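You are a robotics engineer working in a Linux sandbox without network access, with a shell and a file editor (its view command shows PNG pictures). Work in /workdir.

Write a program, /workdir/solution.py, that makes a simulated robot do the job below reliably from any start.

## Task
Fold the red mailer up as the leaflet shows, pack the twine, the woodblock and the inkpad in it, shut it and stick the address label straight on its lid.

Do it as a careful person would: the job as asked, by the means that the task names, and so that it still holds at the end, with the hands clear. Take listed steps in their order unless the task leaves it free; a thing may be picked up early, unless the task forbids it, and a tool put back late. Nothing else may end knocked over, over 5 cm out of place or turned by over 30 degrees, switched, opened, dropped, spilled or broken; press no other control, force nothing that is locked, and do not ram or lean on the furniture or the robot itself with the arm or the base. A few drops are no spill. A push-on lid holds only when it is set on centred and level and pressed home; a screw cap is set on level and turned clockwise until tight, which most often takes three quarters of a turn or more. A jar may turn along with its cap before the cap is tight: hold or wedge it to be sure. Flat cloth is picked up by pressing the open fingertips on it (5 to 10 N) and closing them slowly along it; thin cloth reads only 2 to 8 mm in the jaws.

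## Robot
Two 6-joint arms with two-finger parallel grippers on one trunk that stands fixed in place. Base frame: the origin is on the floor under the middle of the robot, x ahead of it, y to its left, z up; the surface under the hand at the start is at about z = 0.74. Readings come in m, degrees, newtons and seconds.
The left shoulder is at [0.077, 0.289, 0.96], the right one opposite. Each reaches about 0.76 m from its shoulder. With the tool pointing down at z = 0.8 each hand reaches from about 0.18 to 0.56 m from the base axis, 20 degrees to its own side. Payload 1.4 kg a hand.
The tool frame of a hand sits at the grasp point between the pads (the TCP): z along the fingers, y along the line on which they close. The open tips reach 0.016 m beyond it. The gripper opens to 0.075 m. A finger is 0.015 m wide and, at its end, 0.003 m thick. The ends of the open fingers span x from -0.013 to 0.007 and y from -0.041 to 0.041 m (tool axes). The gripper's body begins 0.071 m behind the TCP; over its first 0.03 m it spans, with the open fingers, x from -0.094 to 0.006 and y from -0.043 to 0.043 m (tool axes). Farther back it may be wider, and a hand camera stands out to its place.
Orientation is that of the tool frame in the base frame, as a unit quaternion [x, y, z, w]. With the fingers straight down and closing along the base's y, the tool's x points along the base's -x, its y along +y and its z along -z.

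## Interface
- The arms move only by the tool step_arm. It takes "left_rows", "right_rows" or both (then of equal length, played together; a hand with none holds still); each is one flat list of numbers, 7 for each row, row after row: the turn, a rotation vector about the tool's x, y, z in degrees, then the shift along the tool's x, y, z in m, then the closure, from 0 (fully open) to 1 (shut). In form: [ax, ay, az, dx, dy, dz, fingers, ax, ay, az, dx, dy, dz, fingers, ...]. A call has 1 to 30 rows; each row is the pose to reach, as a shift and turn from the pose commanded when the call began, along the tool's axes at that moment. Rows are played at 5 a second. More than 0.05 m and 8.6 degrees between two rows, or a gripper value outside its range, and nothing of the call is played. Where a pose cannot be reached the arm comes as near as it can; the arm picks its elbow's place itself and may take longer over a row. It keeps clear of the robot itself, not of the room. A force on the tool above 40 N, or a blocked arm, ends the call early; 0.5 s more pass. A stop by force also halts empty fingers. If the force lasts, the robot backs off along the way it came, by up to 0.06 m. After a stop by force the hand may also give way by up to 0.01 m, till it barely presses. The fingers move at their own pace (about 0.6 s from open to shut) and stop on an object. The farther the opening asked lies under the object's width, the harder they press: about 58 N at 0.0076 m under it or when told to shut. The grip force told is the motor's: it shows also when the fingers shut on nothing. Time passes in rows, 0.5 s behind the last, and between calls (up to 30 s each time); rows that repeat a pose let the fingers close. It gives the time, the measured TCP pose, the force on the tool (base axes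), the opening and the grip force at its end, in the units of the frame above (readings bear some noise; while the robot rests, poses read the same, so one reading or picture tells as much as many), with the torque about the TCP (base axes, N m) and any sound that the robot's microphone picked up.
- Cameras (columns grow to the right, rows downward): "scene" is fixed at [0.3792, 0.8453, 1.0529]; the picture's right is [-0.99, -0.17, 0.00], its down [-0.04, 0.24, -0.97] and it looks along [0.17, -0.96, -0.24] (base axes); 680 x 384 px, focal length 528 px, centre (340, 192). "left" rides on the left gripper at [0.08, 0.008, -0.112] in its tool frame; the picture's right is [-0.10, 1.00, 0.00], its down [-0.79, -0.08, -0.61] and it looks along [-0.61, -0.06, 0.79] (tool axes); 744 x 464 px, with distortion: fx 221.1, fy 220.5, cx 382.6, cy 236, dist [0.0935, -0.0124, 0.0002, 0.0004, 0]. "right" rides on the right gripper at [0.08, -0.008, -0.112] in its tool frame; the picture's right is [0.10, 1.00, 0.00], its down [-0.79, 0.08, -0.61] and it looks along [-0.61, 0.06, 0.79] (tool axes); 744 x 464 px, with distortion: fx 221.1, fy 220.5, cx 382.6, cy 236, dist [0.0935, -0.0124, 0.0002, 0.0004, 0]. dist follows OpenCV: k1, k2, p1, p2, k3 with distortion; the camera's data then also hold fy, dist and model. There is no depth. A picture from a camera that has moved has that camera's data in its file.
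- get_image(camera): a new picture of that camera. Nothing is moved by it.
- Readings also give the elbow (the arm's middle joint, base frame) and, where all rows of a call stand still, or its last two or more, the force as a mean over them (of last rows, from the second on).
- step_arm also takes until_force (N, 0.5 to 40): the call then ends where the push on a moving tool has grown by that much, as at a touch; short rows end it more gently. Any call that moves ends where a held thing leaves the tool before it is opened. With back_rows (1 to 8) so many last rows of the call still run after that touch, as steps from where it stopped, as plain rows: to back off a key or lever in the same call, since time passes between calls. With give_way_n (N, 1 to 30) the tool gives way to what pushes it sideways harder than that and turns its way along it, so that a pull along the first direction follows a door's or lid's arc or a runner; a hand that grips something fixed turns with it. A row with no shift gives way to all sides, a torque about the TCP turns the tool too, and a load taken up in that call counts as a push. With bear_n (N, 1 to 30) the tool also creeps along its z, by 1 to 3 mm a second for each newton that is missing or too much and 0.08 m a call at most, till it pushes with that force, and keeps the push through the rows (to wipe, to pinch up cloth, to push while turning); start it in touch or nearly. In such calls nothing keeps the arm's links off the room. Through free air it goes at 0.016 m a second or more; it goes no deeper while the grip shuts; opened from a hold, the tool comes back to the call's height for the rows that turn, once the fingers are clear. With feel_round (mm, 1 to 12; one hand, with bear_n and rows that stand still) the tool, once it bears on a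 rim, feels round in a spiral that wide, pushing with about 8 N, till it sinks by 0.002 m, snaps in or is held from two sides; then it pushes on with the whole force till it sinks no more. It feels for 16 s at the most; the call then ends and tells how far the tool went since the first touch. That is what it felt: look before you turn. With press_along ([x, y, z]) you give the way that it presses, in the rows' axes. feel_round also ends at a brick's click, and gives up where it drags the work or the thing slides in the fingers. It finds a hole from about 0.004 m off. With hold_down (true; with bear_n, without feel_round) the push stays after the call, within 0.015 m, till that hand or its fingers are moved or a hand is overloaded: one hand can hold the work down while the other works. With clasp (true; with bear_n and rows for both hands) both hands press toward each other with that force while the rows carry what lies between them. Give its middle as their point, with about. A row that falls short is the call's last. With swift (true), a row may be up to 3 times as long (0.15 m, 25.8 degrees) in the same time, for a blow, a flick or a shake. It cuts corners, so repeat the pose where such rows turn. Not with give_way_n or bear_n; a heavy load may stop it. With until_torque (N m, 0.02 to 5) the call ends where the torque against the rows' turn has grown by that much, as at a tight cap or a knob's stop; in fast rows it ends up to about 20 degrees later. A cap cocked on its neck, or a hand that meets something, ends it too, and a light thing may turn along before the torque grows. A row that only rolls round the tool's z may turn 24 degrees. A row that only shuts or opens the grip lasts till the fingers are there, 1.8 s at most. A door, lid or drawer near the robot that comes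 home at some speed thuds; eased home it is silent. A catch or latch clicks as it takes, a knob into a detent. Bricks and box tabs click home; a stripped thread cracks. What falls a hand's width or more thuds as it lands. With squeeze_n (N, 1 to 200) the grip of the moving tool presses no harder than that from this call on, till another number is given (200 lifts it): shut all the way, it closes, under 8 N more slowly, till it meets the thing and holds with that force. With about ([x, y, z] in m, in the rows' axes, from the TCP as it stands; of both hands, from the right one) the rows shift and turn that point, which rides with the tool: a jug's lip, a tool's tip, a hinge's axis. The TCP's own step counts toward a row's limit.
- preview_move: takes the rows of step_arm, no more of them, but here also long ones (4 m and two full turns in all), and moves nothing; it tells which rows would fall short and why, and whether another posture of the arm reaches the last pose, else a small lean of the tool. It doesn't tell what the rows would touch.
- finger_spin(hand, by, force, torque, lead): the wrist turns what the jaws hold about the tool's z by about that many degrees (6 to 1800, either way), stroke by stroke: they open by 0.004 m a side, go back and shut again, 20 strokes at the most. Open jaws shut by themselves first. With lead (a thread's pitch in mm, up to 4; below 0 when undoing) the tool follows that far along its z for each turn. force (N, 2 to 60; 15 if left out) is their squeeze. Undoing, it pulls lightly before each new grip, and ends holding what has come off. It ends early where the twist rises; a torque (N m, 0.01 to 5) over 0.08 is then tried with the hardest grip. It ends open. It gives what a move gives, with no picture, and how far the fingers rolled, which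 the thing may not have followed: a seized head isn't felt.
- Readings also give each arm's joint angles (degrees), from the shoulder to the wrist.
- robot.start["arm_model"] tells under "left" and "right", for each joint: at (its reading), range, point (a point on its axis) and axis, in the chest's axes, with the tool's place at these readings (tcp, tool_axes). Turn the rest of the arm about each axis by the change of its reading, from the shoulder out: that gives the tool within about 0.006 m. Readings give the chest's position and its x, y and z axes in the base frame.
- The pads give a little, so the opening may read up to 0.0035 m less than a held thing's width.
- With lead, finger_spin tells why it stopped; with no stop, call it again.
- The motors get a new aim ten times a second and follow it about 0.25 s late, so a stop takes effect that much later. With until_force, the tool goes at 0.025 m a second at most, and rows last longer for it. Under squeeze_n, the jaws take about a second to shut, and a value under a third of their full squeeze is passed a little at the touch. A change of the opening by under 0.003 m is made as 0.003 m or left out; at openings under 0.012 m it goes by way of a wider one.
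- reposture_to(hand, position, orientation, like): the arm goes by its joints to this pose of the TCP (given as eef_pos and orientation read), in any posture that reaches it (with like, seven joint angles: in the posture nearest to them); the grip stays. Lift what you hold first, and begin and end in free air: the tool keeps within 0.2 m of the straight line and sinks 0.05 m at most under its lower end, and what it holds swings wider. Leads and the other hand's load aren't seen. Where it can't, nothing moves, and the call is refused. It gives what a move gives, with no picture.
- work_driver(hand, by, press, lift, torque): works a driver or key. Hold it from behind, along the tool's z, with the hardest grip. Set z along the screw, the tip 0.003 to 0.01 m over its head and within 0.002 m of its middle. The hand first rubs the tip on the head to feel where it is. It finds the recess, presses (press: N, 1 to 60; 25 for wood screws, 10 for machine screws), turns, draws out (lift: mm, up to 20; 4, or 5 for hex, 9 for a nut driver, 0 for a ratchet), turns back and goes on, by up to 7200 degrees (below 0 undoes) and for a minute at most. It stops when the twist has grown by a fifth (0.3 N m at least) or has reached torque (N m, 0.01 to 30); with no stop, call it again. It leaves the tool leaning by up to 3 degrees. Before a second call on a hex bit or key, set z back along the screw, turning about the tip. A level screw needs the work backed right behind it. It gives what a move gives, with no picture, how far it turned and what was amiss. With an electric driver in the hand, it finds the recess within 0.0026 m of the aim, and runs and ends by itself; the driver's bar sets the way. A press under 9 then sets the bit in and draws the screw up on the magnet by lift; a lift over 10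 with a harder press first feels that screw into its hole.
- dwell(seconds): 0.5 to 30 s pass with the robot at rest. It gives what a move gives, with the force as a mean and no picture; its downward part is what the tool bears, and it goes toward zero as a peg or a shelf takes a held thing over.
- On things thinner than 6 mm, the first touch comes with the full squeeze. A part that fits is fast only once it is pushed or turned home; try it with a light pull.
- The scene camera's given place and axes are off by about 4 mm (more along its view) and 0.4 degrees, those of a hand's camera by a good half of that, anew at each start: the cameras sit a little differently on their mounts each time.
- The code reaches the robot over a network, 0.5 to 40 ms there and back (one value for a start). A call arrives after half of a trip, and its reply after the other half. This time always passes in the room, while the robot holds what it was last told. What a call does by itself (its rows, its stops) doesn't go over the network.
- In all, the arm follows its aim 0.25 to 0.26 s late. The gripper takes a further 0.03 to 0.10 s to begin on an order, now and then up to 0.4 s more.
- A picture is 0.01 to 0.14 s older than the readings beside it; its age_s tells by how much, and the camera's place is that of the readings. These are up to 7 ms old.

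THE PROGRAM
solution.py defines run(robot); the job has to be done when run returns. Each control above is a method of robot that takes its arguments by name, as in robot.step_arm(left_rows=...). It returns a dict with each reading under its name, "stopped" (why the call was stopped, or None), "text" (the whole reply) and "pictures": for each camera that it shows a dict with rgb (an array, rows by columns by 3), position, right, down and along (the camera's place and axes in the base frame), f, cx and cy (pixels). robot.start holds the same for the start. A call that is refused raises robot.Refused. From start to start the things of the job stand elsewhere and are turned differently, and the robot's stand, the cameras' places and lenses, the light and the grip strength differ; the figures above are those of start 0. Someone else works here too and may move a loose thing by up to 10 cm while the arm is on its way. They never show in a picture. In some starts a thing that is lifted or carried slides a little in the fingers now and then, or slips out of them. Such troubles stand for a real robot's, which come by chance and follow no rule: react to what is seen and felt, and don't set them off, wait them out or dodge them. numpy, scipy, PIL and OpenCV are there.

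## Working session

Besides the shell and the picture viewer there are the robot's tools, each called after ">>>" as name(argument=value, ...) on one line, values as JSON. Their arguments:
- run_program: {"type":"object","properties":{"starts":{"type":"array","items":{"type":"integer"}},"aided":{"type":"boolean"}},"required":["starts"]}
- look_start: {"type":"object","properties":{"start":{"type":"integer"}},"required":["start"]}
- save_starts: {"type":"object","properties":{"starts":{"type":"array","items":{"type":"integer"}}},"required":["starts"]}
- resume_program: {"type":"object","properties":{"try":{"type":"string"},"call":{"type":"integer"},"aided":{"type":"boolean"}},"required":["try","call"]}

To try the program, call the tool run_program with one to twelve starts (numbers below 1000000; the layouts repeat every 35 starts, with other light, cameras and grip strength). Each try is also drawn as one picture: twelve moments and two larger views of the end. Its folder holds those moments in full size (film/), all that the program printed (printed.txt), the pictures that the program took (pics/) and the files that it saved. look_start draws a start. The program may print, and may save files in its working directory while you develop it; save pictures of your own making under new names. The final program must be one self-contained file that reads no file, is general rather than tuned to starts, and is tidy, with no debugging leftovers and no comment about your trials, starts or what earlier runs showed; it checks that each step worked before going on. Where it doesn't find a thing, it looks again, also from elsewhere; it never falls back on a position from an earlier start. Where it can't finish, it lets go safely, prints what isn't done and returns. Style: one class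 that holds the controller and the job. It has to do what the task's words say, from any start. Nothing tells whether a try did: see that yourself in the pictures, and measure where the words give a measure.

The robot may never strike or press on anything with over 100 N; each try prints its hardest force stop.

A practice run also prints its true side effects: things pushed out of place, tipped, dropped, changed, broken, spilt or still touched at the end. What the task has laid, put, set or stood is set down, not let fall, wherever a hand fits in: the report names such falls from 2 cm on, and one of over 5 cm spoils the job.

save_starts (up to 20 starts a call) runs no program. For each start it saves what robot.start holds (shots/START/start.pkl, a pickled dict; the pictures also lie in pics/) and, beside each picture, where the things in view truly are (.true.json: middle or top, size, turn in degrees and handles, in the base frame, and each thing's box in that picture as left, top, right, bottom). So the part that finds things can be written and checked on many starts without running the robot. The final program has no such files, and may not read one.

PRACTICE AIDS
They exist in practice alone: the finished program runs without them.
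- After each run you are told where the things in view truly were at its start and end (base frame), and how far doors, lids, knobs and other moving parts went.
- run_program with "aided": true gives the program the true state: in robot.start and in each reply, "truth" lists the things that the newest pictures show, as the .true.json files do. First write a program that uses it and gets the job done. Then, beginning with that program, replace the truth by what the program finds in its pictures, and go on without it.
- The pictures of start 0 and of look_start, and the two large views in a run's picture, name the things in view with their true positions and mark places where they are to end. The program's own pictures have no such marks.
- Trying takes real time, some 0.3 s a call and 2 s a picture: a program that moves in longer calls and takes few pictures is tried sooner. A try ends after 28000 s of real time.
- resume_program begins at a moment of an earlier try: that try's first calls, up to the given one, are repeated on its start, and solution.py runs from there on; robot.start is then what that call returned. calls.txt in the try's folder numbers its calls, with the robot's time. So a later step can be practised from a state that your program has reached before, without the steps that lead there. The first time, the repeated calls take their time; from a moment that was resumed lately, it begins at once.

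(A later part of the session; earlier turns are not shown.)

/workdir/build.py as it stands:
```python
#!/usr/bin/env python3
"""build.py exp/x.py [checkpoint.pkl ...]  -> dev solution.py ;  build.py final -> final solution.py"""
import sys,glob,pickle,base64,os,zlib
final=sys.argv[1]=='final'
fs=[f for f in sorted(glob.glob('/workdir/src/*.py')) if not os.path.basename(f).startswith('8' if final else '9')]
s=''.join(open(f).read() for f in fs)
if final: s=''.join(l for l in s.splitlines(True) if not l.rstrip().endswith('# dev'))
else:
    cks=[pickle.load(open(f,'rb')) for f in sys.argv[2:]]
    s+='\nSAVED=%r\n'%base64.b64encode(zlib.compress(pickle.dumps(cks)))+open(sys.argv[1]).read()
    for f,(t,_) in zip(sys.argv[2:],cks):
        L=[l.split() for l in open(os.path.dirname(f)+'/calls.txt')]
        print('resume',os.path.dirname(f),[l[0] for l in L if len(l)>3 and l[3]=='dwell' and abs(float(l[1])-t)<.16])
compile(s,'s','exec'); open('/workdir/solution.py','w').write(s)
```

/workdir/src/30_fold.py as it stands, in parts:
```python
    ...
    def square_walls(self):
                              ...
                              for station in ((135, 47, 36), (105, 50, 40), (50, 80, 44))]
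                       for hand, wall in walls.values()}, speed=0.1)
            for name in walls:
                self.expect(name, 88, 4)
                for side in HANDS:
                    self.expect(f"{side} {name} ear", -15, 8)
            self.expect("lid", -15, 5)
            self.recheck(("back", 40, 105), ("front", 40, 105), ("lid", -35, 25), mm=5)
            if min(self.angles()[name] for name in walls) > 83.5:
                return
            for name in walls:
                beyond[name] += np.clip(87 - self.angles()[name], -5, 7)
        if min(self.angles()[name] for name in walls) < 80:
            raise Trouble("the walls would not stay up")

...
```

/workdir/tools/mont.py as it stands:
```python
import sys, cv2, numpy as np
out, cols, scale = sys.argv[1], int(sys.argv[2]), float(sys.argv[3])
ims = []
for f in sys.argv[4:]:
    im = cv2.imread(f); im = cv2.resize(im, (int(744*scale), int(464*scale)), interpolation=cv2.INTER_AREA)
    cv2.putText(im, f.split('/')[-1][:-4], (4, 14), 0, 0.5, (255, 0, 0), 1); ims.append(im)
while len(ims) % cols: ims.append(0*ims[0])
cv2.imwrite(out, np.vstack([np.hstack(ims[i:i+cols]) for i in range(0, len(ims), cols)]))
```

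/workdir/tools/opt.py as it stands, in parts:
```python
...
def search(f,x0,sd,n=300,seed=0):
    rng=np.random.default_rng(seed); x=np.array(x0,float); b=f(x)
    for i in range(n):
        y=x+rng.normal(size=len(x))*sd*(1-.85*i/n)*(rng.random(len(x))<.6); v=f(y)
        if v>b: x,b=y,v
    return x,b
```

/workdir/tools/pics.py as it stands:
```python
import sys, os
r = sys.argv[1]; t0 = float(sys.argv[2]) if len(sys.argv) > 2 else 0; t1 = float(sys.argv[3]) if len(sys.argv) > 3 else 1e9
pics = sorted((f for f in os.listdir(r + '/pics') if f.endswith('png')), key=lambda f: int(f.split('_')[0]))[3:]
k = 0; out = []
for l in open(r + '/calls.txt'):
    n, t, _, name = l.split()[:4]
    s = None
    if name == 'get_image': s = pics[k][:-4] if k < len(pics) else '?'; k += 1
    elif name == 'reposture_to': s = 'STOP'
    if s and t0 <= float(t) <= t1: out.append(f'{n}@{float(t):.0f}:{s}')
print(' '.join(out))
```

```bash
cd /workdir; cat runs/121*/log.txt | cut -c1-170
```

```text
[456] begin tilt 0 front 90.4 Rfe 89.5 Rbe 89.5 Router 89.6 Rtop 81.8 Rinner 97.4 clicks 0
[456] begin: front 90 Lfe -18 Rfe 90 Rbe 90 Router 90 Rtop 82 Rinner 97   |l [-58 -63 23] F[-2 -1 17] g2.2/54 |r [74 -0 15] F[3 -4 12] g9.0/9
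[457] looked: back 84 Lfe -22 Rtop 63 Rinner 117 |box [436 128 -83 0]  |l [-49 -56 24] F[-1 2 7] g2.2/54 |r [85 3 17] F[-1 1 2] g9.0/8
[460] REACH left [-19 66 48 98 35 72] -10.215736678389817 grip_card<prop_back<ex
[469] REACH left [-17 63 55 92 34 74] -3.5889314392196923 grip_card<prop_back<ex
[473] grip: lid -12   |l [-55 84 126] F[-0 2 3] g2.1/54
[475] propped: back 92 lid -7   |l [-55 61 127] F[-1 4 10] g2.1/54 |r [85 3 16] F[-0 -0 2] g9.0/8
[475] prop tilt 0 front 91.5 back 91.5 Rfe 89.8 Rbe 89.8 Router 90.3 Rtop 62.8 Rinner 116.9 clicks 0
[476] sq:    |l [-55 60 127] F[0 1 8] g2.1/54 |r [85 2 19] F[-0 -1 0] g9.0/8
[476]     tilt 1 front 91.5 back 91.5 Rfe 89.8 Rbe 89.8 Router 90.3 Rtop 62.7 Rinner 117.0 clicks 0
[477] un246 tilt 0 front 90.7 back 91.5 Rfe 89.5 Rbe 89.4 Router 88.0 Rtop 54.6 Rinner 100.8 clicks 0
[478] un228 tilt 0 front 90.7 back 91.6 Rfe 89.5 Rbe 89.4 Router 86.9 Rtop 49.8 Rinner 93.0 clicks 0
[479] un210 tilt 0 front 90.6 Rfe 89.5 Rbe 89.3 Router 84.6 Rtop 45.7 Rinner 86.6 clicks 0
[480] un195 tilt 0 front 90.6 Rfe 89.5 Rbe 89.3 Router 82.6 Rtop 42.3 Rinner 79.4 clicks 0
[480] un180 tilt 0 front 90.6 Rfe 89.5 Rbe 89.3 Router 78.2 Rtop 39.3 Rinner 73.5 clicks 0
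[482] top: Lbe -10 Router 75 Rtop 41 Rinner 76   |r [91 -1 56] F[-1 0 -2] g26.0/0
[482]     tilt 0 Rfe 89.5 Rbe 89.4 Router 74.8 Rtop 40.7 Rinner 76.3 clicks 0
[483] top: Router 77 Rinner 81   |r [89 -0 52] F[1 -0 5] g22.4/2
[483]     tilt 0 Rfe 89.5 Rbe 89.3 Router 77.3 Rtop 41.4 Rinner 81.2 clicks 0
[484] top: Router 80 Rinner 86   |r [87 0 51] F[2 -2 5] g22.3/1
[484]     tilt 0 front 90.6 Rfe 89.5 Rbe 89.3 Router 80.4 Rtop 40.7 Rinner 85.7 clicks 0
[484] top: Router 83 Rinner 90   |r [86 1 48] F[2 -2 6] g22.3/2
[484]     tilt 0 front 90.6 Rfe 89.5 Rbe 89.2 Router 82.8 Rtop 41.2 Rinner 90.0 clicks 0
[486] top: lid -8 Router 76 Rtop 39 Rinner 73   |r [90 -1 56] F[-0 2 -1] g25.3/0
[486]     tilt 0 Rfe 89.5 Rbe 89.1 Router 75.9 Rtop 39.0 Rinner 72.8 clicks 0
[487] un180 tilt 0 front 90.6 Rfe 89.5 Rbe 89.1 Router 78.6 Rtop 37.9 Rinner 69.9 clicks 0
[488] r195 tilt 0 front 90.6 Rfe 89.5 Rbe 89.3 Router 82.2 Rtop 39.1 Rinner 76.2 clicks 0
[489] r210 tilt 0 front 90.6 Rfe 89.5 Rbe 89.3 Router 84.6 Rtop 42.8 Rinner 84.1 clicks 0
[490] r228 tilt 0 front 90.6 back 91.6 Rfe 89.5 Rbe 89.4 Router 86.4 Rtop 47.7 Rinner 93.2 clicks 0
[491] r246 tilt 0 front 90.5 back 91.5 Rfe 90.3 Rbe 90.1 Router 88.2 Rtop 53.9 Rinner 102.4 clicks 0
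[493] sq: Router 90 Rtop 60 Rinner 119   |l [-56 59 127] F[1 -0 8] g2.1/54 |r [84 3 20] F[-3 3 2] g8.5/29
[493]     tilt 0 front 90.5 Rfe 89.9 Rbe 89.9 Router 90.4 Rtop 60.1 Rinner 119.4 clicks 0
[494] st:    |l [-56 60 127] F[0 0 7] g2.1/53 |r [85 3 17] F[0 -3 18] g8.5/30
[494]     tilt 0 front 90.5 Rfe 89.9 Rbe 89.9 Router 90.4 Rtop 60.2 Rinner 119.3 clicks 0
[496]   op tilt 0 front 90.5 back 91.5 Rfe 89.7 Rbe 89.6 Router 89.9 Rtop 58.0 Rinner 115.2 clicks 0
[498] sq:    |l [-56 59 127] F[0 1 8] g2.1/54 |r [84 1 20] F[1 -4 2] g8.5/27
[498]     tilt 0 front 90.5 Rfe 89.9 Rbe 89.9 Router 90.4 Rtop 60.4 Rinner 119.2 clicks 0
[499] st:    |l [-56 59 127] F[-0 1 8] g2.1/54 |r [85 1 17] F[3 -7 19] g8.5/27
[499]     tilt 0 front 90.5 Rfe 89.9 Rbe 89.9 Router 90.4 Rtop 60.6 Rinner 118.9 clicks 0
[502]   op tilt 0 front 90.5 Rfe 89.7 Rbe 89.6 Router 90.1 Rtop 58.4 Rinner 116.7 clicks 0
[503] sq:    |l [-56 59 127] F[-0 1 8] g2.1/54 |r [85 1 20] F[3 -5 4] g8.5/22
[503]     tilt 0 front 90.5 Rfe 90.0 Rbe 90.0 Router 90.4 Rtop 60.0 Rinner 119.5 clicks 0
[504] st:    |l [-56 59 127] F[-0 1 8] g2.1/54 |r [85 1 17] F[1 -7 19] g8.5/22
[504]     tilt 0 front 90.5 Rfe 90.0 Rbe 90.0 Router 90.4 Rtop 60.4 Rinner 119.2 clicks 0
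[506]   op tilt 0 front 90.5 back 91.5 Rfe 89.7 Rbe 89.6 Router 89.9 Rtop 58.7 Rinner 114.7 clicks 0
[507] sq:    |l [-56 59 127] F[1 0 7] g2.1/54 |r [85 1 19] F[-0 0 2] g8.5/28
[507]     tilt 0 front 90.5 Rfe 89.9 Rbe 89.9 Router 90.4 Rtop 60.8 Rinner 118.8 clicks 0
[508] st:    |l [-56 59 127] F[-0 -0 6] g2.1/54 |r [85 1 17] F[1 -4 18] g8.5/28
[508]     tilt 0 front 90.5 Rfe 89.9 Rbe 89.9 Router 90.4 Rtop 61.0 Rinner 118.6 clicks 0
[512]   op tilt 0 front 90.5 back 91.5 Rfe 89.7 Rbe 89.6 Router 90.1 Rtop 58.3 Rinner 116.5 clicks 0
[512] END real 128: front 90 back 92 lid -8 Rfe 90 Rbe 90 Router 90 Rtop 58 Rinner 116  
  rel twi [-195 131 9] 28 t0 woo [-109 148 9] -159 t0 ink [-219 -102 9] -96 t0 add [430 -108 75] -36 t0
```

```bash
cd /workdir && python3 - <<'E'
import glob,re
for f in sorted(glob.glob('runs/*/log.txt')):
    n=int(f.split('/')[1].split('_')[0])
    if n<85: continue
    out=[]
    for l in open(f):
        if '===== 6' in l: break
        m=re.search(r'back (\d+/\d+)',l)
        if m and ('fold_ear' in l or 'straighten' in l or 'square_walls' in l): out.append(('E' if 'fold_ear' in l else 'Q' if 'square' in l else 'S')+m[1])
        if 'upright:' in l: out.append(re.sub(r'\s+',' ',l.split('upright:')[1].strip()))
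    if any(o[0]=='E' or o[0]=='S' for o in out): print(f.split('/')[1],*out)
E
```

```text
085_start105 Q83/82 Q88/88 E76/76 back 91 |r [84 17 22] F[-1 1 8] g2.1/59
085_start106 Q83/82 Q87/88 E77/76 back 92 |r [84 16 19] F[-2 2 5] g2.2/54
085_start107 Q85/82 E69/69 back 90 |r [85 18 22] F[4 -6 7] g2.0/51
085_start110 Q84/82 E68/68 back 92 |r [84 17 21] F[-0 1 9] g2.2/58
085_start111 Q83/82 Q88/88 E77/77 back 92 |r [84 18 22] F[-0 -0 12] g2.2/52
085_start113 Q82/81 Q87/88 E76/75 back 92 |r [84 18 21] F[0 0 9] g2.1/51
085_start114 Q83/82 Q86/88 E76/76 back 92 |r [83 19 22] F[-1 -0 9] g2.3/59
085_start117 Q84/82 E67/67 back 91 |r [85 18 21] F[-1 1 9] g2.2/50
085_start118 Q84/83 E70/69 back 92 |r [84 17 20] F[-1 -0 10] g2.2/56
085_start119 Q83/81 Q88/88 E78/76 back 92 |r [83 18 22] F[-2 3 7] g2.2/57
085_start120 Q85/83 E75/74 back 92 |r [85 18 21] F[-0 -3 8] g2.1/59
086_start114 Q85/83 E73/73 back 92 |r [84 17 22] F[-1 1 8] g2.3/59
086_start121 Q83/82 Q88/89 E79/78 back 92 |r [84 19 22] F[-0 -1 10] g2.1/53
086_start122 Q83/82 Q88/88 E75/75 back 92 |r [84 17 21] F[-0 1 8] g2.2/51
086_start126 Q84/82 E68/68 back 92 Rbe 90 |r [84 16 19] F[-1 3 4] g2.2/58
086_start127 Q84/82 E67/67 back 92 |r [85 16 21] F[0 -2 11] g2.1/54
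086_start128 Q84/82 E68/67 back 92 |r [85 17 21] F[-0 1 8] g2.2/59
086_start129 Q85/82 E72/71 back 81 Rbe 91 |r [83 22 26] F[-2 2 5] g2.1/57
086_start131 Q66/51 Q85/83 E68/68 back 86 |r [86 20 23] F[2 -2 7] g2.1/53
086_start138 Q83/82 Q87/88 E72/72 back 92 |r [83 18 22] F[-1 0 8] g2.2/51
086_start173 Q84/83 E72/73 back 92 |r [85 19 22] F[1 -0 10] g2.0/51
090_start114 Q83/82 Q86/88 E76/75 back 92 |r [84 17 22] F[-1 0 10] g2.3/59 S88/88
090_start122 Q84/82 E67/66 back 92 |r [85 17 21] F[-1 1 8] g2.2/50 S82/82
090_start129 Q82/81 Q89/88 E78/77 back 92 |r [82 19 22] F[-1 1 9] g2.1/57 S89/88
090_start143 Q85/82 E68/67 back 92 |r [85 18 22] F[0 0 10] g2.2/57 S83/82
090_start147 Q84/82 E67/66 back 92 |r [84 18 20] F[0 2 4] g2.2/51 S82/82
090_start151 Q84/82 E67/68 back 92 Rbe 90 |r [85 17 22] F[-0 1 10] g2.1/54 S82/82
090_start156 Q85/82 E66/66 back 92 |r [85 17 21] F[-1 2 8] g2.2/53 S82/82
090_start158 Q83/81 Q87/87 E75/74 back 92 |r [84 18 23] F[-1 1 8] g2.2/57 S88/87
090_start160 Q83/82 Q88/88 E77/76 back 92 |r [84 19 23] F[-0 1 7] g2.2/55 S89/88
090_start165 Q82/82 Q89/89 E78/78 back 91 |r [83 17 21] F[-3 4 6] g2.0/59 S89/89
090_start168 Q85/83 E72/72 back 92 |r [85 18 21] F[-1 1 7] g2.1/54 S84/83
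092_start166 E66/67 back 92 |r [86 18 21] F[-2 2 5] g2.1/53 S81/81
098_start352 Q87/87 E75/74 back 92 |r [84 18 21] F[-3 2 6] g2.2/50 S87/87
104_start427 Q87/86 E72/72 back 92 |r [85 17 21] F[-1 1 9] g2.3/50 S87/86
109_start498 Q87/86 E72/71 back 92 |r [84 18 22] F[-1 1 6] g2.0/51 S87/86
109_start523 Q88/87 E73/72 back 92 |r [84 16 22] F[-0 1 8] g2.0/51 S87/87
119_start701 Q87/86 E71/71 back 92 |r [84 18 20] F[-3 4 7] g2.1/53 S86/86
```

```bash
cd /workdir; sed -n 186,236p runs/118_start701/calls.txt | awk '{printf "%s@%s:%s ", $1,$2,substr($4,1,4)}'; echo; for r in 119_start701 109_start498 109_start523 104_start427 098_start352; do sed -n '/===== 4/,/===== 5/p' runs/$r/log.txt | cut -c1-200; done; P=runs/118_start701/pics; python3 tools/mont.py /tmp/a.png 2 1 $P/248_left.png $P/249_right.png $P/262_left.png $P/263_right.png
python3 - <<'E'
import glob
for f in sorted(glob.glob('/workdir/runs/11[378]_*/calls.txt')):
    L=[l.split() for l in open(f)]; L=[(float(l[1]),l[3]) for l in L]
    o=[]
    for i in range(1,len(L)):
        if L[i][1]=='dwell' and 3.95<L[i][0]-L[i-1][0]<4.8:
            k=i-1
            while L[k][1]!='get_image': k-=1
            o.append(''.join(x[1][0] for x in L[k+1:i]))
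    print(f.split('/')[3],*o,end=' | ')
E
```

```text
186@259.3:get_ 187@260.9:step 188@261.7:step 189@263.4:step 190@263.4:get_ 191@263.4:get_ 192@265.3:step 193@267.2:step 194@268.8:step 195@270.2:step 196@271.1:step 197@272.5:step 198@273.8:step 199@276.2:dwel 200@277.8:step 201@280.6:step 202@280.6:get_ 203@280.6:get_ 204@282.8:step 205@283.9:step 206@285.4:step 207@286.7:step 208@290.8:step 209@294.1:step 210@294.1:get_ 211@294.2:get_ 212@296.4:step 213@299.5:step 214@300.2:repo 215@301.0:repo 216@302.7:step 217@303.4:step 218@303.4:get_ 219@303.4:get_ 220@308.1:step 221@308.1:get_ 222@308.1:get_ 223@309.7:step 224@312.5:step 225@313.8:step 226@315.1:step 227@316.4:step 228@317.8:step 229@322.2:dwel 230@324.4:step 231@324.4:get_ 232@324.4:get_ 233@331.0:step 234@339.4:step 235@339.4:get_ 236@339.5:get_ 
[302] ===== 4 square both walls real 342
[319] held: front 152 back 152 lid -35 tuck -1 Lfe -43 Lbe -40 Rbe -40 Rwing -1 |box [437 8 11 0]  |l [19 16 18] F[2 8 18] g0.0/38 |r [19 -13 18] F[0 -7 15] g0.0/39
[321]  look#91 square_walls<chain<exp err [-4 2 0] front 90/89 back 87/86 lid -16/-15
[324] ===== 5 fold the right side real 371
[248] ===== 4 square both walls real 259
[265] held: front 153 back 151 lid -34 tuck 1 Lfe -45 Lbe -38 Rfe -45 Rbe -38 |box [447 -28 -3 0]  |l [19 16 19] F[1 8 18] g0.0/34 |r [22 -13 19] F[1 -5 14] g0.0/38
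[268]  look#81 square_walls<chain<exp err [-6 -2 0] front 91/90 back 87/86 lid -16/-14
[270] ===== 5 fold the right side real 290
[350] ===== 4 square both walls real 393
[368] held: front 153 back 153 lid -39 tuck 2 Lfe -46 Lbe -47 Rfe -46 Rbe -47 |box [383 -139 -3 0]  |l [18 13 18] F[2 6 15] g0.0/39 |r [20 -16 18] F[2 -12 16] g0.0/38
[371]  look#104 square_walls<chain<exp err [1 -1 1] front 89/90 back 88/87 lid -18/-16
[373] ===== 5 fold the right side real 433
[215] ===== 4 square both walls real 240
[234] held: front 152 back 151 lid -35 tuck 2 Lfe -40 Rfe -40 Rbe -40 |box [440 -34 7 0]  |l [20 15 18] F[0 9 18] g0.0/39 |r [19 -15 18] F[1 -7 14] g0.0/34
[236]  look#68 square_walls<chain<exp err [5 1 0] front 90/89 back 87/86 lid -15/-14
[239] ===== 5 fold the right side real 271
[245] ===== 4 square both walls real 448
[264] held: front 158 back 154 lid -39 tuck 1 Lfe -60 Rfe -60 Rbe -48 |box [402 20 9 0]  |l [20 12 19] F[-1 7 15] g0.0/35 |r [20 -14 15] F[1 -7 14] g0.0/39
[266]  look#75 square_walls<chain<exp err [0 2 1] front 92/91 back 87/87 lid -18/-17 Lfe -15/-28 Rfe -15/-28
[270] ===== 5 fold the right side real 500
113_start561 ssssss ss | 113_start567 ssssss ss | 113_start573 ssssss | 113_start575 ssssss ss | 113_start580 ssssss ss | 113_start586 ssssss ss | 113_start588 ssssss ss | 113_start590 ssssss ss | 113_start593 ssssss | 113_start594 ssssss ss | 113_start615 ssssss ss | 113_start628 ssssss | 117_start595 ssssss ss | 117_start597 ssssss ss | 117_start598 ssssss ss | 117_start599 ssssss ss | 117_start600 ssssss ss | 117_start601 ssssss ss | 117_start603 ssssss ss | 117_start604 ssssss ss | 117_start605 ssssss ss | 117_start608 ssssss ss | 117_start663 ssssss ss | 117_start698 ssssss ss | 118_start701 ssssss | 118_start707 ssssss ss | 118_start711 ssssss ss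 | 118_start712 ssssss ss | 118_start714 ssssss ss | 118_start715 ssssss ss | 118_start716 ssssss ss | 118_start717 ssssss ss | 118_start718 ssssss ss | 118_start719 ssssss ss | 118_start720 ssssss ss | 118_start721 ssssss ss | 
```

View /tmp/a.png

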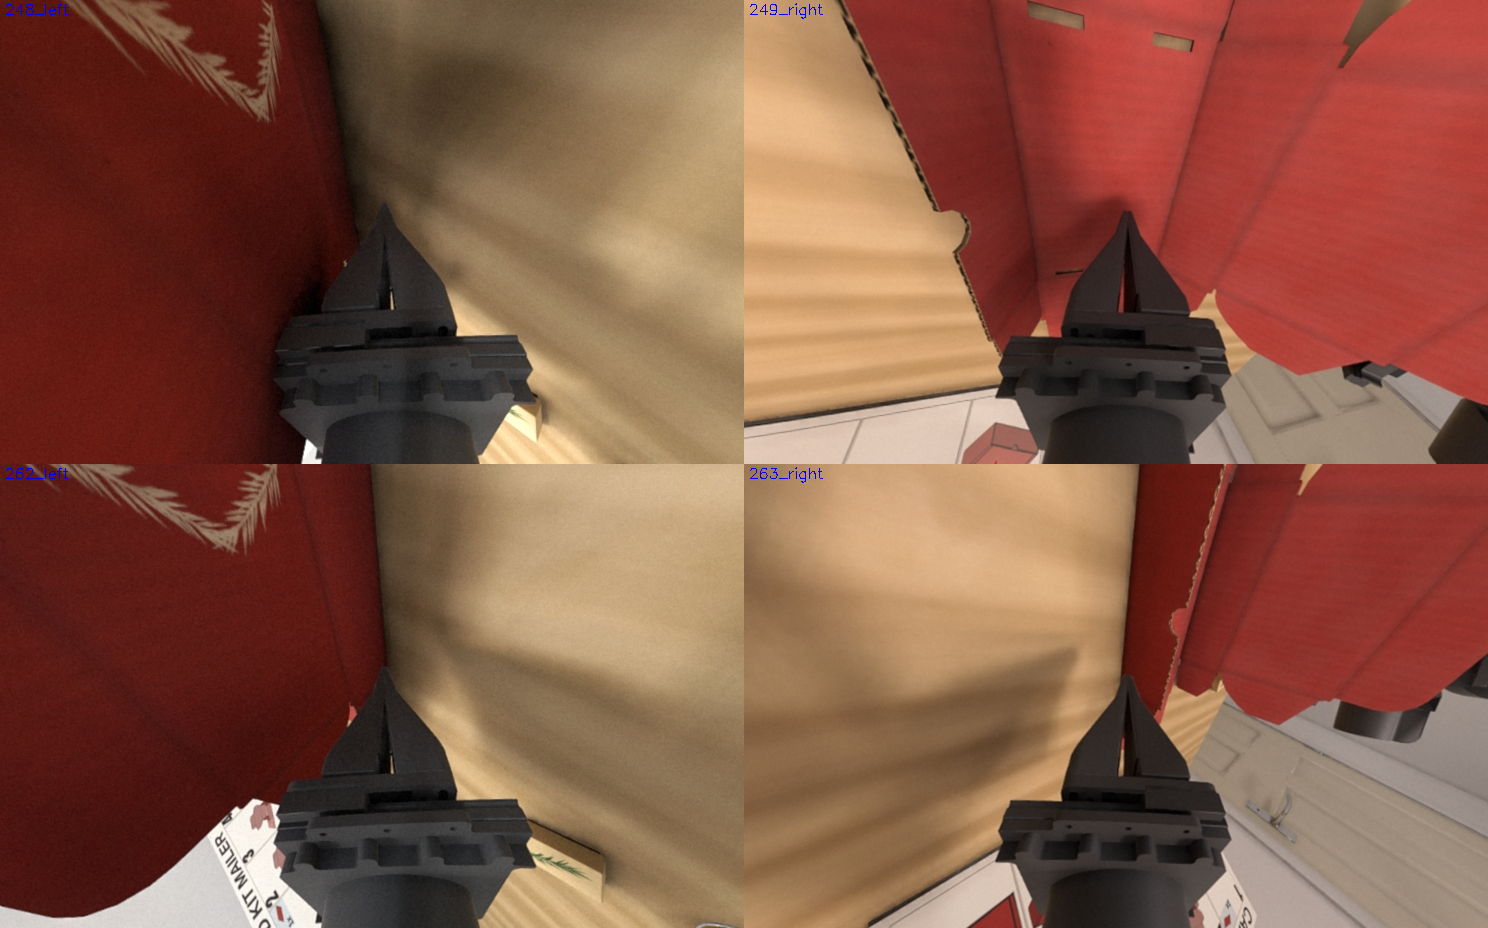

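```bash
cd /workdir && sed -i 's/for name in walls) > 83.5:/for name in walls) > 85.5:/; s/np.clip(87 - self.angles()\[name\], -5, 7)/np.clip(88.5 - self.angles()[name], -5, 7)/' src/30_fold.py && python3 build.py final && diff solution.py bak/final_117.py; cat src/27_site.py; python3 tools/pics.py runs/117_start663 0 360; F=runs/117_start663/film; python3 tools/mont.py /tmp/a.png 3 0.8 $F/00* $F/01* $F/02* $F/03* $F/04* $F/05* $F/06* $F/07* $F/08* $F/09* $F/10* $F/11*
```

```text
1724c1724
<             if min(self.angles()[name] for name in walls) > 85.5:
---
>             if min(self.angles()[name] for name in walls) > 83.5:
1727c1727
<                 beyond[name] += np.clip(88.5 - self.angles()[name], -5, 7)
---
>                 beyond[name] += np.clip(87 - self.angles()[name], -5, 7)

    # ------------------------------------------------------------------ laying the blank ready

    def card_room(self, box, outline, shifts=np.zeros((1, 3))):
        """How far an outline of the mailer stays from fixed things, at a pose and shifted from it."""
        rim = apply(box, outline) + shifts[:, None]
        feeder = block_gap(np.concatenate([rim, 0 * rim[..., :1]], -1), *feeder_block(self.things["label"]))
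        return np.minimum(feeder, map_value(self.map["low"], rim)).min(1)

    def site_balls(self, place, poses):
        return np.array([arm_balls(hand, self.at(*station, placed(place)), 0.02)
                         for hand in HANDS for station in poses[hand]])

    def choose_site(self, usual, poses, outline, supports):
        """The place near the usual one that leaves the hands room for some poses and the mailer on the table."""
        best = -np.inf, None
        shifts = [np.array([x, y, yaw]) for x in np.arange(-0.12, 0.055, 0.01) for y in np.arange(-0.21, 0.22, 0.015)
                  for yaw in range(-35, 21, 5)]
        costs = [np.sqrt(norm(shift * [0.2, 0.08, 0.0006]) * 0.01) for shift in shifts]
        for cost, shift in sorted(zip(costs, map(tuple, shifts))):
            if 0.025 - cost < best[0]:
                break
            place = np.add(usual, shift)
            box = placed(place)
            room = min(0.025, self.card_room(box, outline)[0],
                       map_value(self.map["edge"], apply(box, np.c_[supports, np.zeros(len(supports))] / 1000)).min())
            if room - cost > best[0]:
                room = min(room, *(gaps.min() for gaps in self.room_gaps(self.site_balls(place, poses)).values()))
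            if room - cost > best[0]:
                room = min(room, *(0.002 * self.margin(hand, self.at(*station, box))
                                   for hand in HANDS for station in poses[hand]))
            if room - cost > best[0]:
                best = room - cost, place
        self.note('site', best[1] * [1000, 1000, 1], '%.3f' % best[0])  # dev
        return best[1]

    def plan_slide(self, goal):
        """Poses of the flat blank, in small steps to a place, that keep it on the table and off other things."""
        start = place_of(self.box())
        first, last = (apply(placed(place), HUB) for place in (start, goal))
        shifts, short = ground_grid((0, 0), 0.12, 0.015, 0).reshape(-1, 3), wrap(goal[2] - start[2])
        goods = np.array([placed(self.things[name])[:3, 3] for name in GOODS])
        plans = []
        for turn in [short] + [short - 360 * np.sign(short)] * int(abs(short) > 140):
            count = int(max(abs(turn) / 10, norm(last - first) / 0.03)) + 1
            path, merits, shift = [], [], np.zeros(3)
            for i in range(1, count + 1):
                hub = first + (last - first) * i / count
                box = placed([*hub[:2], start[2] + turn * i / count], TABLE + CARD / 2) @ pose(-HUB)
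                room = np.min([self.card_room(box, FLAT, shifts), map_value(self.map["edge"], hub + shifts) - 0.06,
                               0.1 - np.abs(hub[0] + shifts[:, 0] - 0.42)], axis=0)
                merit = (room.clip(None, 0.025)
                         + 0.15 * blank_gap(box, goods - shifts[:, None]).clip(-0.02, 0.045).sum(1)
                         - 0.03 * norm(shifts, axis=1) - 0.04 * norm(shifts - shift, axis=1)
                         - (norm(shifts, axis=1) > 0.04 * (count - i) + 1e-6))
                shift = shifts[merit.argmax()]
                path.append(pose(shift) @ box)
                merits.append(merit.max())
            plans.append((min(merits) + np.mean(merits) - 0.0001 * abs(turn), path))
        return max(plans, key=lambda plan: plan[0])[1]

    def slide(self, path, spots):
        """Bear on two spots of the mailer and slide it along as many of some poses as both hands can follow."""
        path = [self.box(), *path]

        def bearing(hand, point):
            out = (point - arm_base(hand))[:2]
            lean = np.interp(norm(out), (0.25, 0.34, 0.49, 0.6), (-3, 9, 11, 36))
            upright = hand_axes(-15 * SIDE[hand], 0, -8 * SIDE[hand])
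            return pose(point, rot(np.cross([*unit(out), 0], UP), lean) @ upright)

        tracks = {hand: [] for hand in HANDS}
        for hand in HANDS:
            for spot in spots:
                track = []
                for box in path[:8]:
                    tip = bearing(hand, apply(box, np.divide(spot, 1000)))
                    balls, out = arm_balls(hand, tip, 0), (tip[:3, 3] - arm_base(hand))[:2]
                    digs_in = track and norm(out) > 0.515 and unit(out) @ unit((tip - track[-1][0])[:2, 3] + 1e-6) > 0.3
                    if (digs_in or map_value(self.map["edge"], tip[:3, 3]) < 0.025 or self.margin(hand, tip) < 10
                            or min(gaps.min() for gaps in self.room_gaps(balls).values()) < 0.015):
                        break
                    track.append((tip, balls))
                tracks[hand].append(track)
        best = 0, None
        for left in tracks[LEFT]:
            for right in tracks[RIGHT]:
                pairs = []
                for (a, own), (b, other) in zip(left, right):
                    if a[1, 3] - b[1, 3] < 0.08 or ball_gap(own, other).min() < 0.035:
                        break
                    pairs.append((a, b))
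                if len(pairs) > 1:
                    a, b = (tip[:3, 3] for tip in pairs[0])
                    merit = (len(pairs) - 1) * min(norm(a - b), 0.26) - 0.1 * abs(a[0] + b[0] - 0.8)
                    best = max(best, (merit + 1, pairs), key=lambda entry: entry[0])
        if best[1] is None:
            raise Trouble("the hands cannot both reach the mailer")
        strokes = {}
        for hand, tips in zip(HANDS, zip(*best[1])):
            if ball_gap(arm_balls(hand, tips[0], 0), arm_balls(OTHER[hand], self.tip(OTHER[hand]), 0)).min() < 0.04:
                self.park(OTHER[hand])
            self.go(hand, raised(tips[0], 0.015))
            strokes[hand] = [raised(tips[0], -0.002), self.pushing(hand, tips[0], -9 * UP), None]
            strokes[hand] += [self.pushing(hand, b, 5 * unit(b[:3, 3] - a[:3, 3] + 1e-6) - 9 * UP)
                              for a, b in zip(tips, tips[1:])]
        self.play(strokes, speed=0.08, in_step=True)
        self.say('slid', hands=HANDS)  # dev
        self.lift(*HANDS, height=0.06)
        self.box_moved(10, 4, place_of(path[len(best[1]) - 1]))
        self.look_anew()

    def look_anew(self):
        """Look with all cameras; a blank that is still flat is sought all over the table."""
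        if not self.seated:
            share, place = find_blank([self.view(camera) for camera in (*HANDS, "scene")])
            self.box_moved(8, 4, place if share > 0.5 else None)
        self.look(*HANDS, "scene")

    def lies_at(self, place, slack=1.0):
        miss = place_of(self.box()) - place
        return np.hypot(*miss[:2]) < 0.012 * slack and abs(wrap(miss[2])) < 4 * slack

    def lay_ready(self):
        """Choose where to fold, clear the goods out of the way and slide the blank there."""
        self.sites = {name: self.choose_site(*site) for name, site in SITES.items()}
        boxes = [placed(place) for place in self.sites.values()]
        boxes = [blend(a, b, t) for a, b in zip(boxes, boxes[1:-1]) for t in np.linspace(0, 1, 7)]
        flaps = [map_oblong(box, 0.212, 0.06) for box in boxes]
        behind_lid = map_oblong(placed(self.sites["lid"]) @ pose([0, 0.2, 0]), 0.14, 0.2)
        balls = np.concatenate([self.site_balls(self.sites[name], site[1]) for name, site in SITES.items()])
        low = [norm(MAP[..., :2] - (x, y), axis=-1) - r for x, y, z, r in balls.reshape(-1, 4) if z - r < TABLE + 0.026]
        swept = [blank_gap(box, MAP) for box in self.plan_slide(self.sites["walls"])]
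        room = np.min([*swept, *flaps, behind_lid, *low], axis=0)
        for name in sorted(GOODS, key=lambda name: map_value(room, self.things[name])):
            if map_value(room, self.things[name]) < 0.036:
                free = np.minimum(room, blank_gap(self.box(), MAP))
                if self.handy_spot(name, free, [LEFT])[1] < min(0.025, self.handy_spot(name, free, [RIGHT])[1]):
                    self.porter[name] = RIGHT
                self.set_aside(name, free)
        self.park(*HANDS)
        self.look_anew()
        for attempt in range(14):
            if self.lies_at(self.sites["walls"], max(1, attempt / 7)):
                return
            self.slide(self.plan_slide(self.sites["walls"]), BLANK_SPOTS)
        raise Trouble("the blank would not slide into place")
3@5:004_left 4@5:005_right 5@5:006_scene 7@8:008_left 9@10:010_left 11@12:013_left 13@14:015_left 15@16:017_left 17@18:020_left 19@22:022_left 21@25:025_left 24@33:029_right 26@35:031_right 28@37:034_right 30@39:036_right 32@41:038_right 34@43:041_right 36@46:043_right 38@50:046_right 41@64:051_right 43@69:053_right 45@74:056_right 47@78:058_right 49@83:061_right 51@87:063_right 53@92:066_right 55@96:068_right 57@102:071_right 59@106:073_right 61@113:076_right 63@117:078_right 65@121:081_right 67@125:083_right 69@130:086_right 71@133:088_right 73@138:091_right 75@140:093_right 78@154:097_right 80@156:100_right 95@201:118_right 97@208:120_right 110@229:135_right 112@236:138_right 126@262:154_left 127@262:155_right 128@262:156_scene 129@262:157_left 130@263:158_right 131@263:159_scene 136@280:165_left 137@280:166_right 138@280:167_scene 139@280:168_left 140@281:169_right 141@281:170_scene 146@292:175_left 147@292:176_right 148@292:177_scene 149@292:178_left 150@292:179_right 151@292:180_scene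 156@299:185_left 157@299:186_right 158@299:187_scene 159@299:188_left 160@299:189_right 161@299:190_scene 166@306:195_left 167@306:196_right 168@306:197_scene 169@306:198_left 170@306:199_right 171@306:200_scene 176@312:205_left 177@312:206_right 178@312:207_scene 179@313:208_left 180@313:209_right 181@313:210_scene 184@317:213_left 185@317:214_right 189@322:218_left 190@322:219_right 202@340:232_left 203@340:233_right 205@343:235_left 206@343:236_right 210@348:240_left 211@348:241_right 216@355:247_left 217@355:248_right
```

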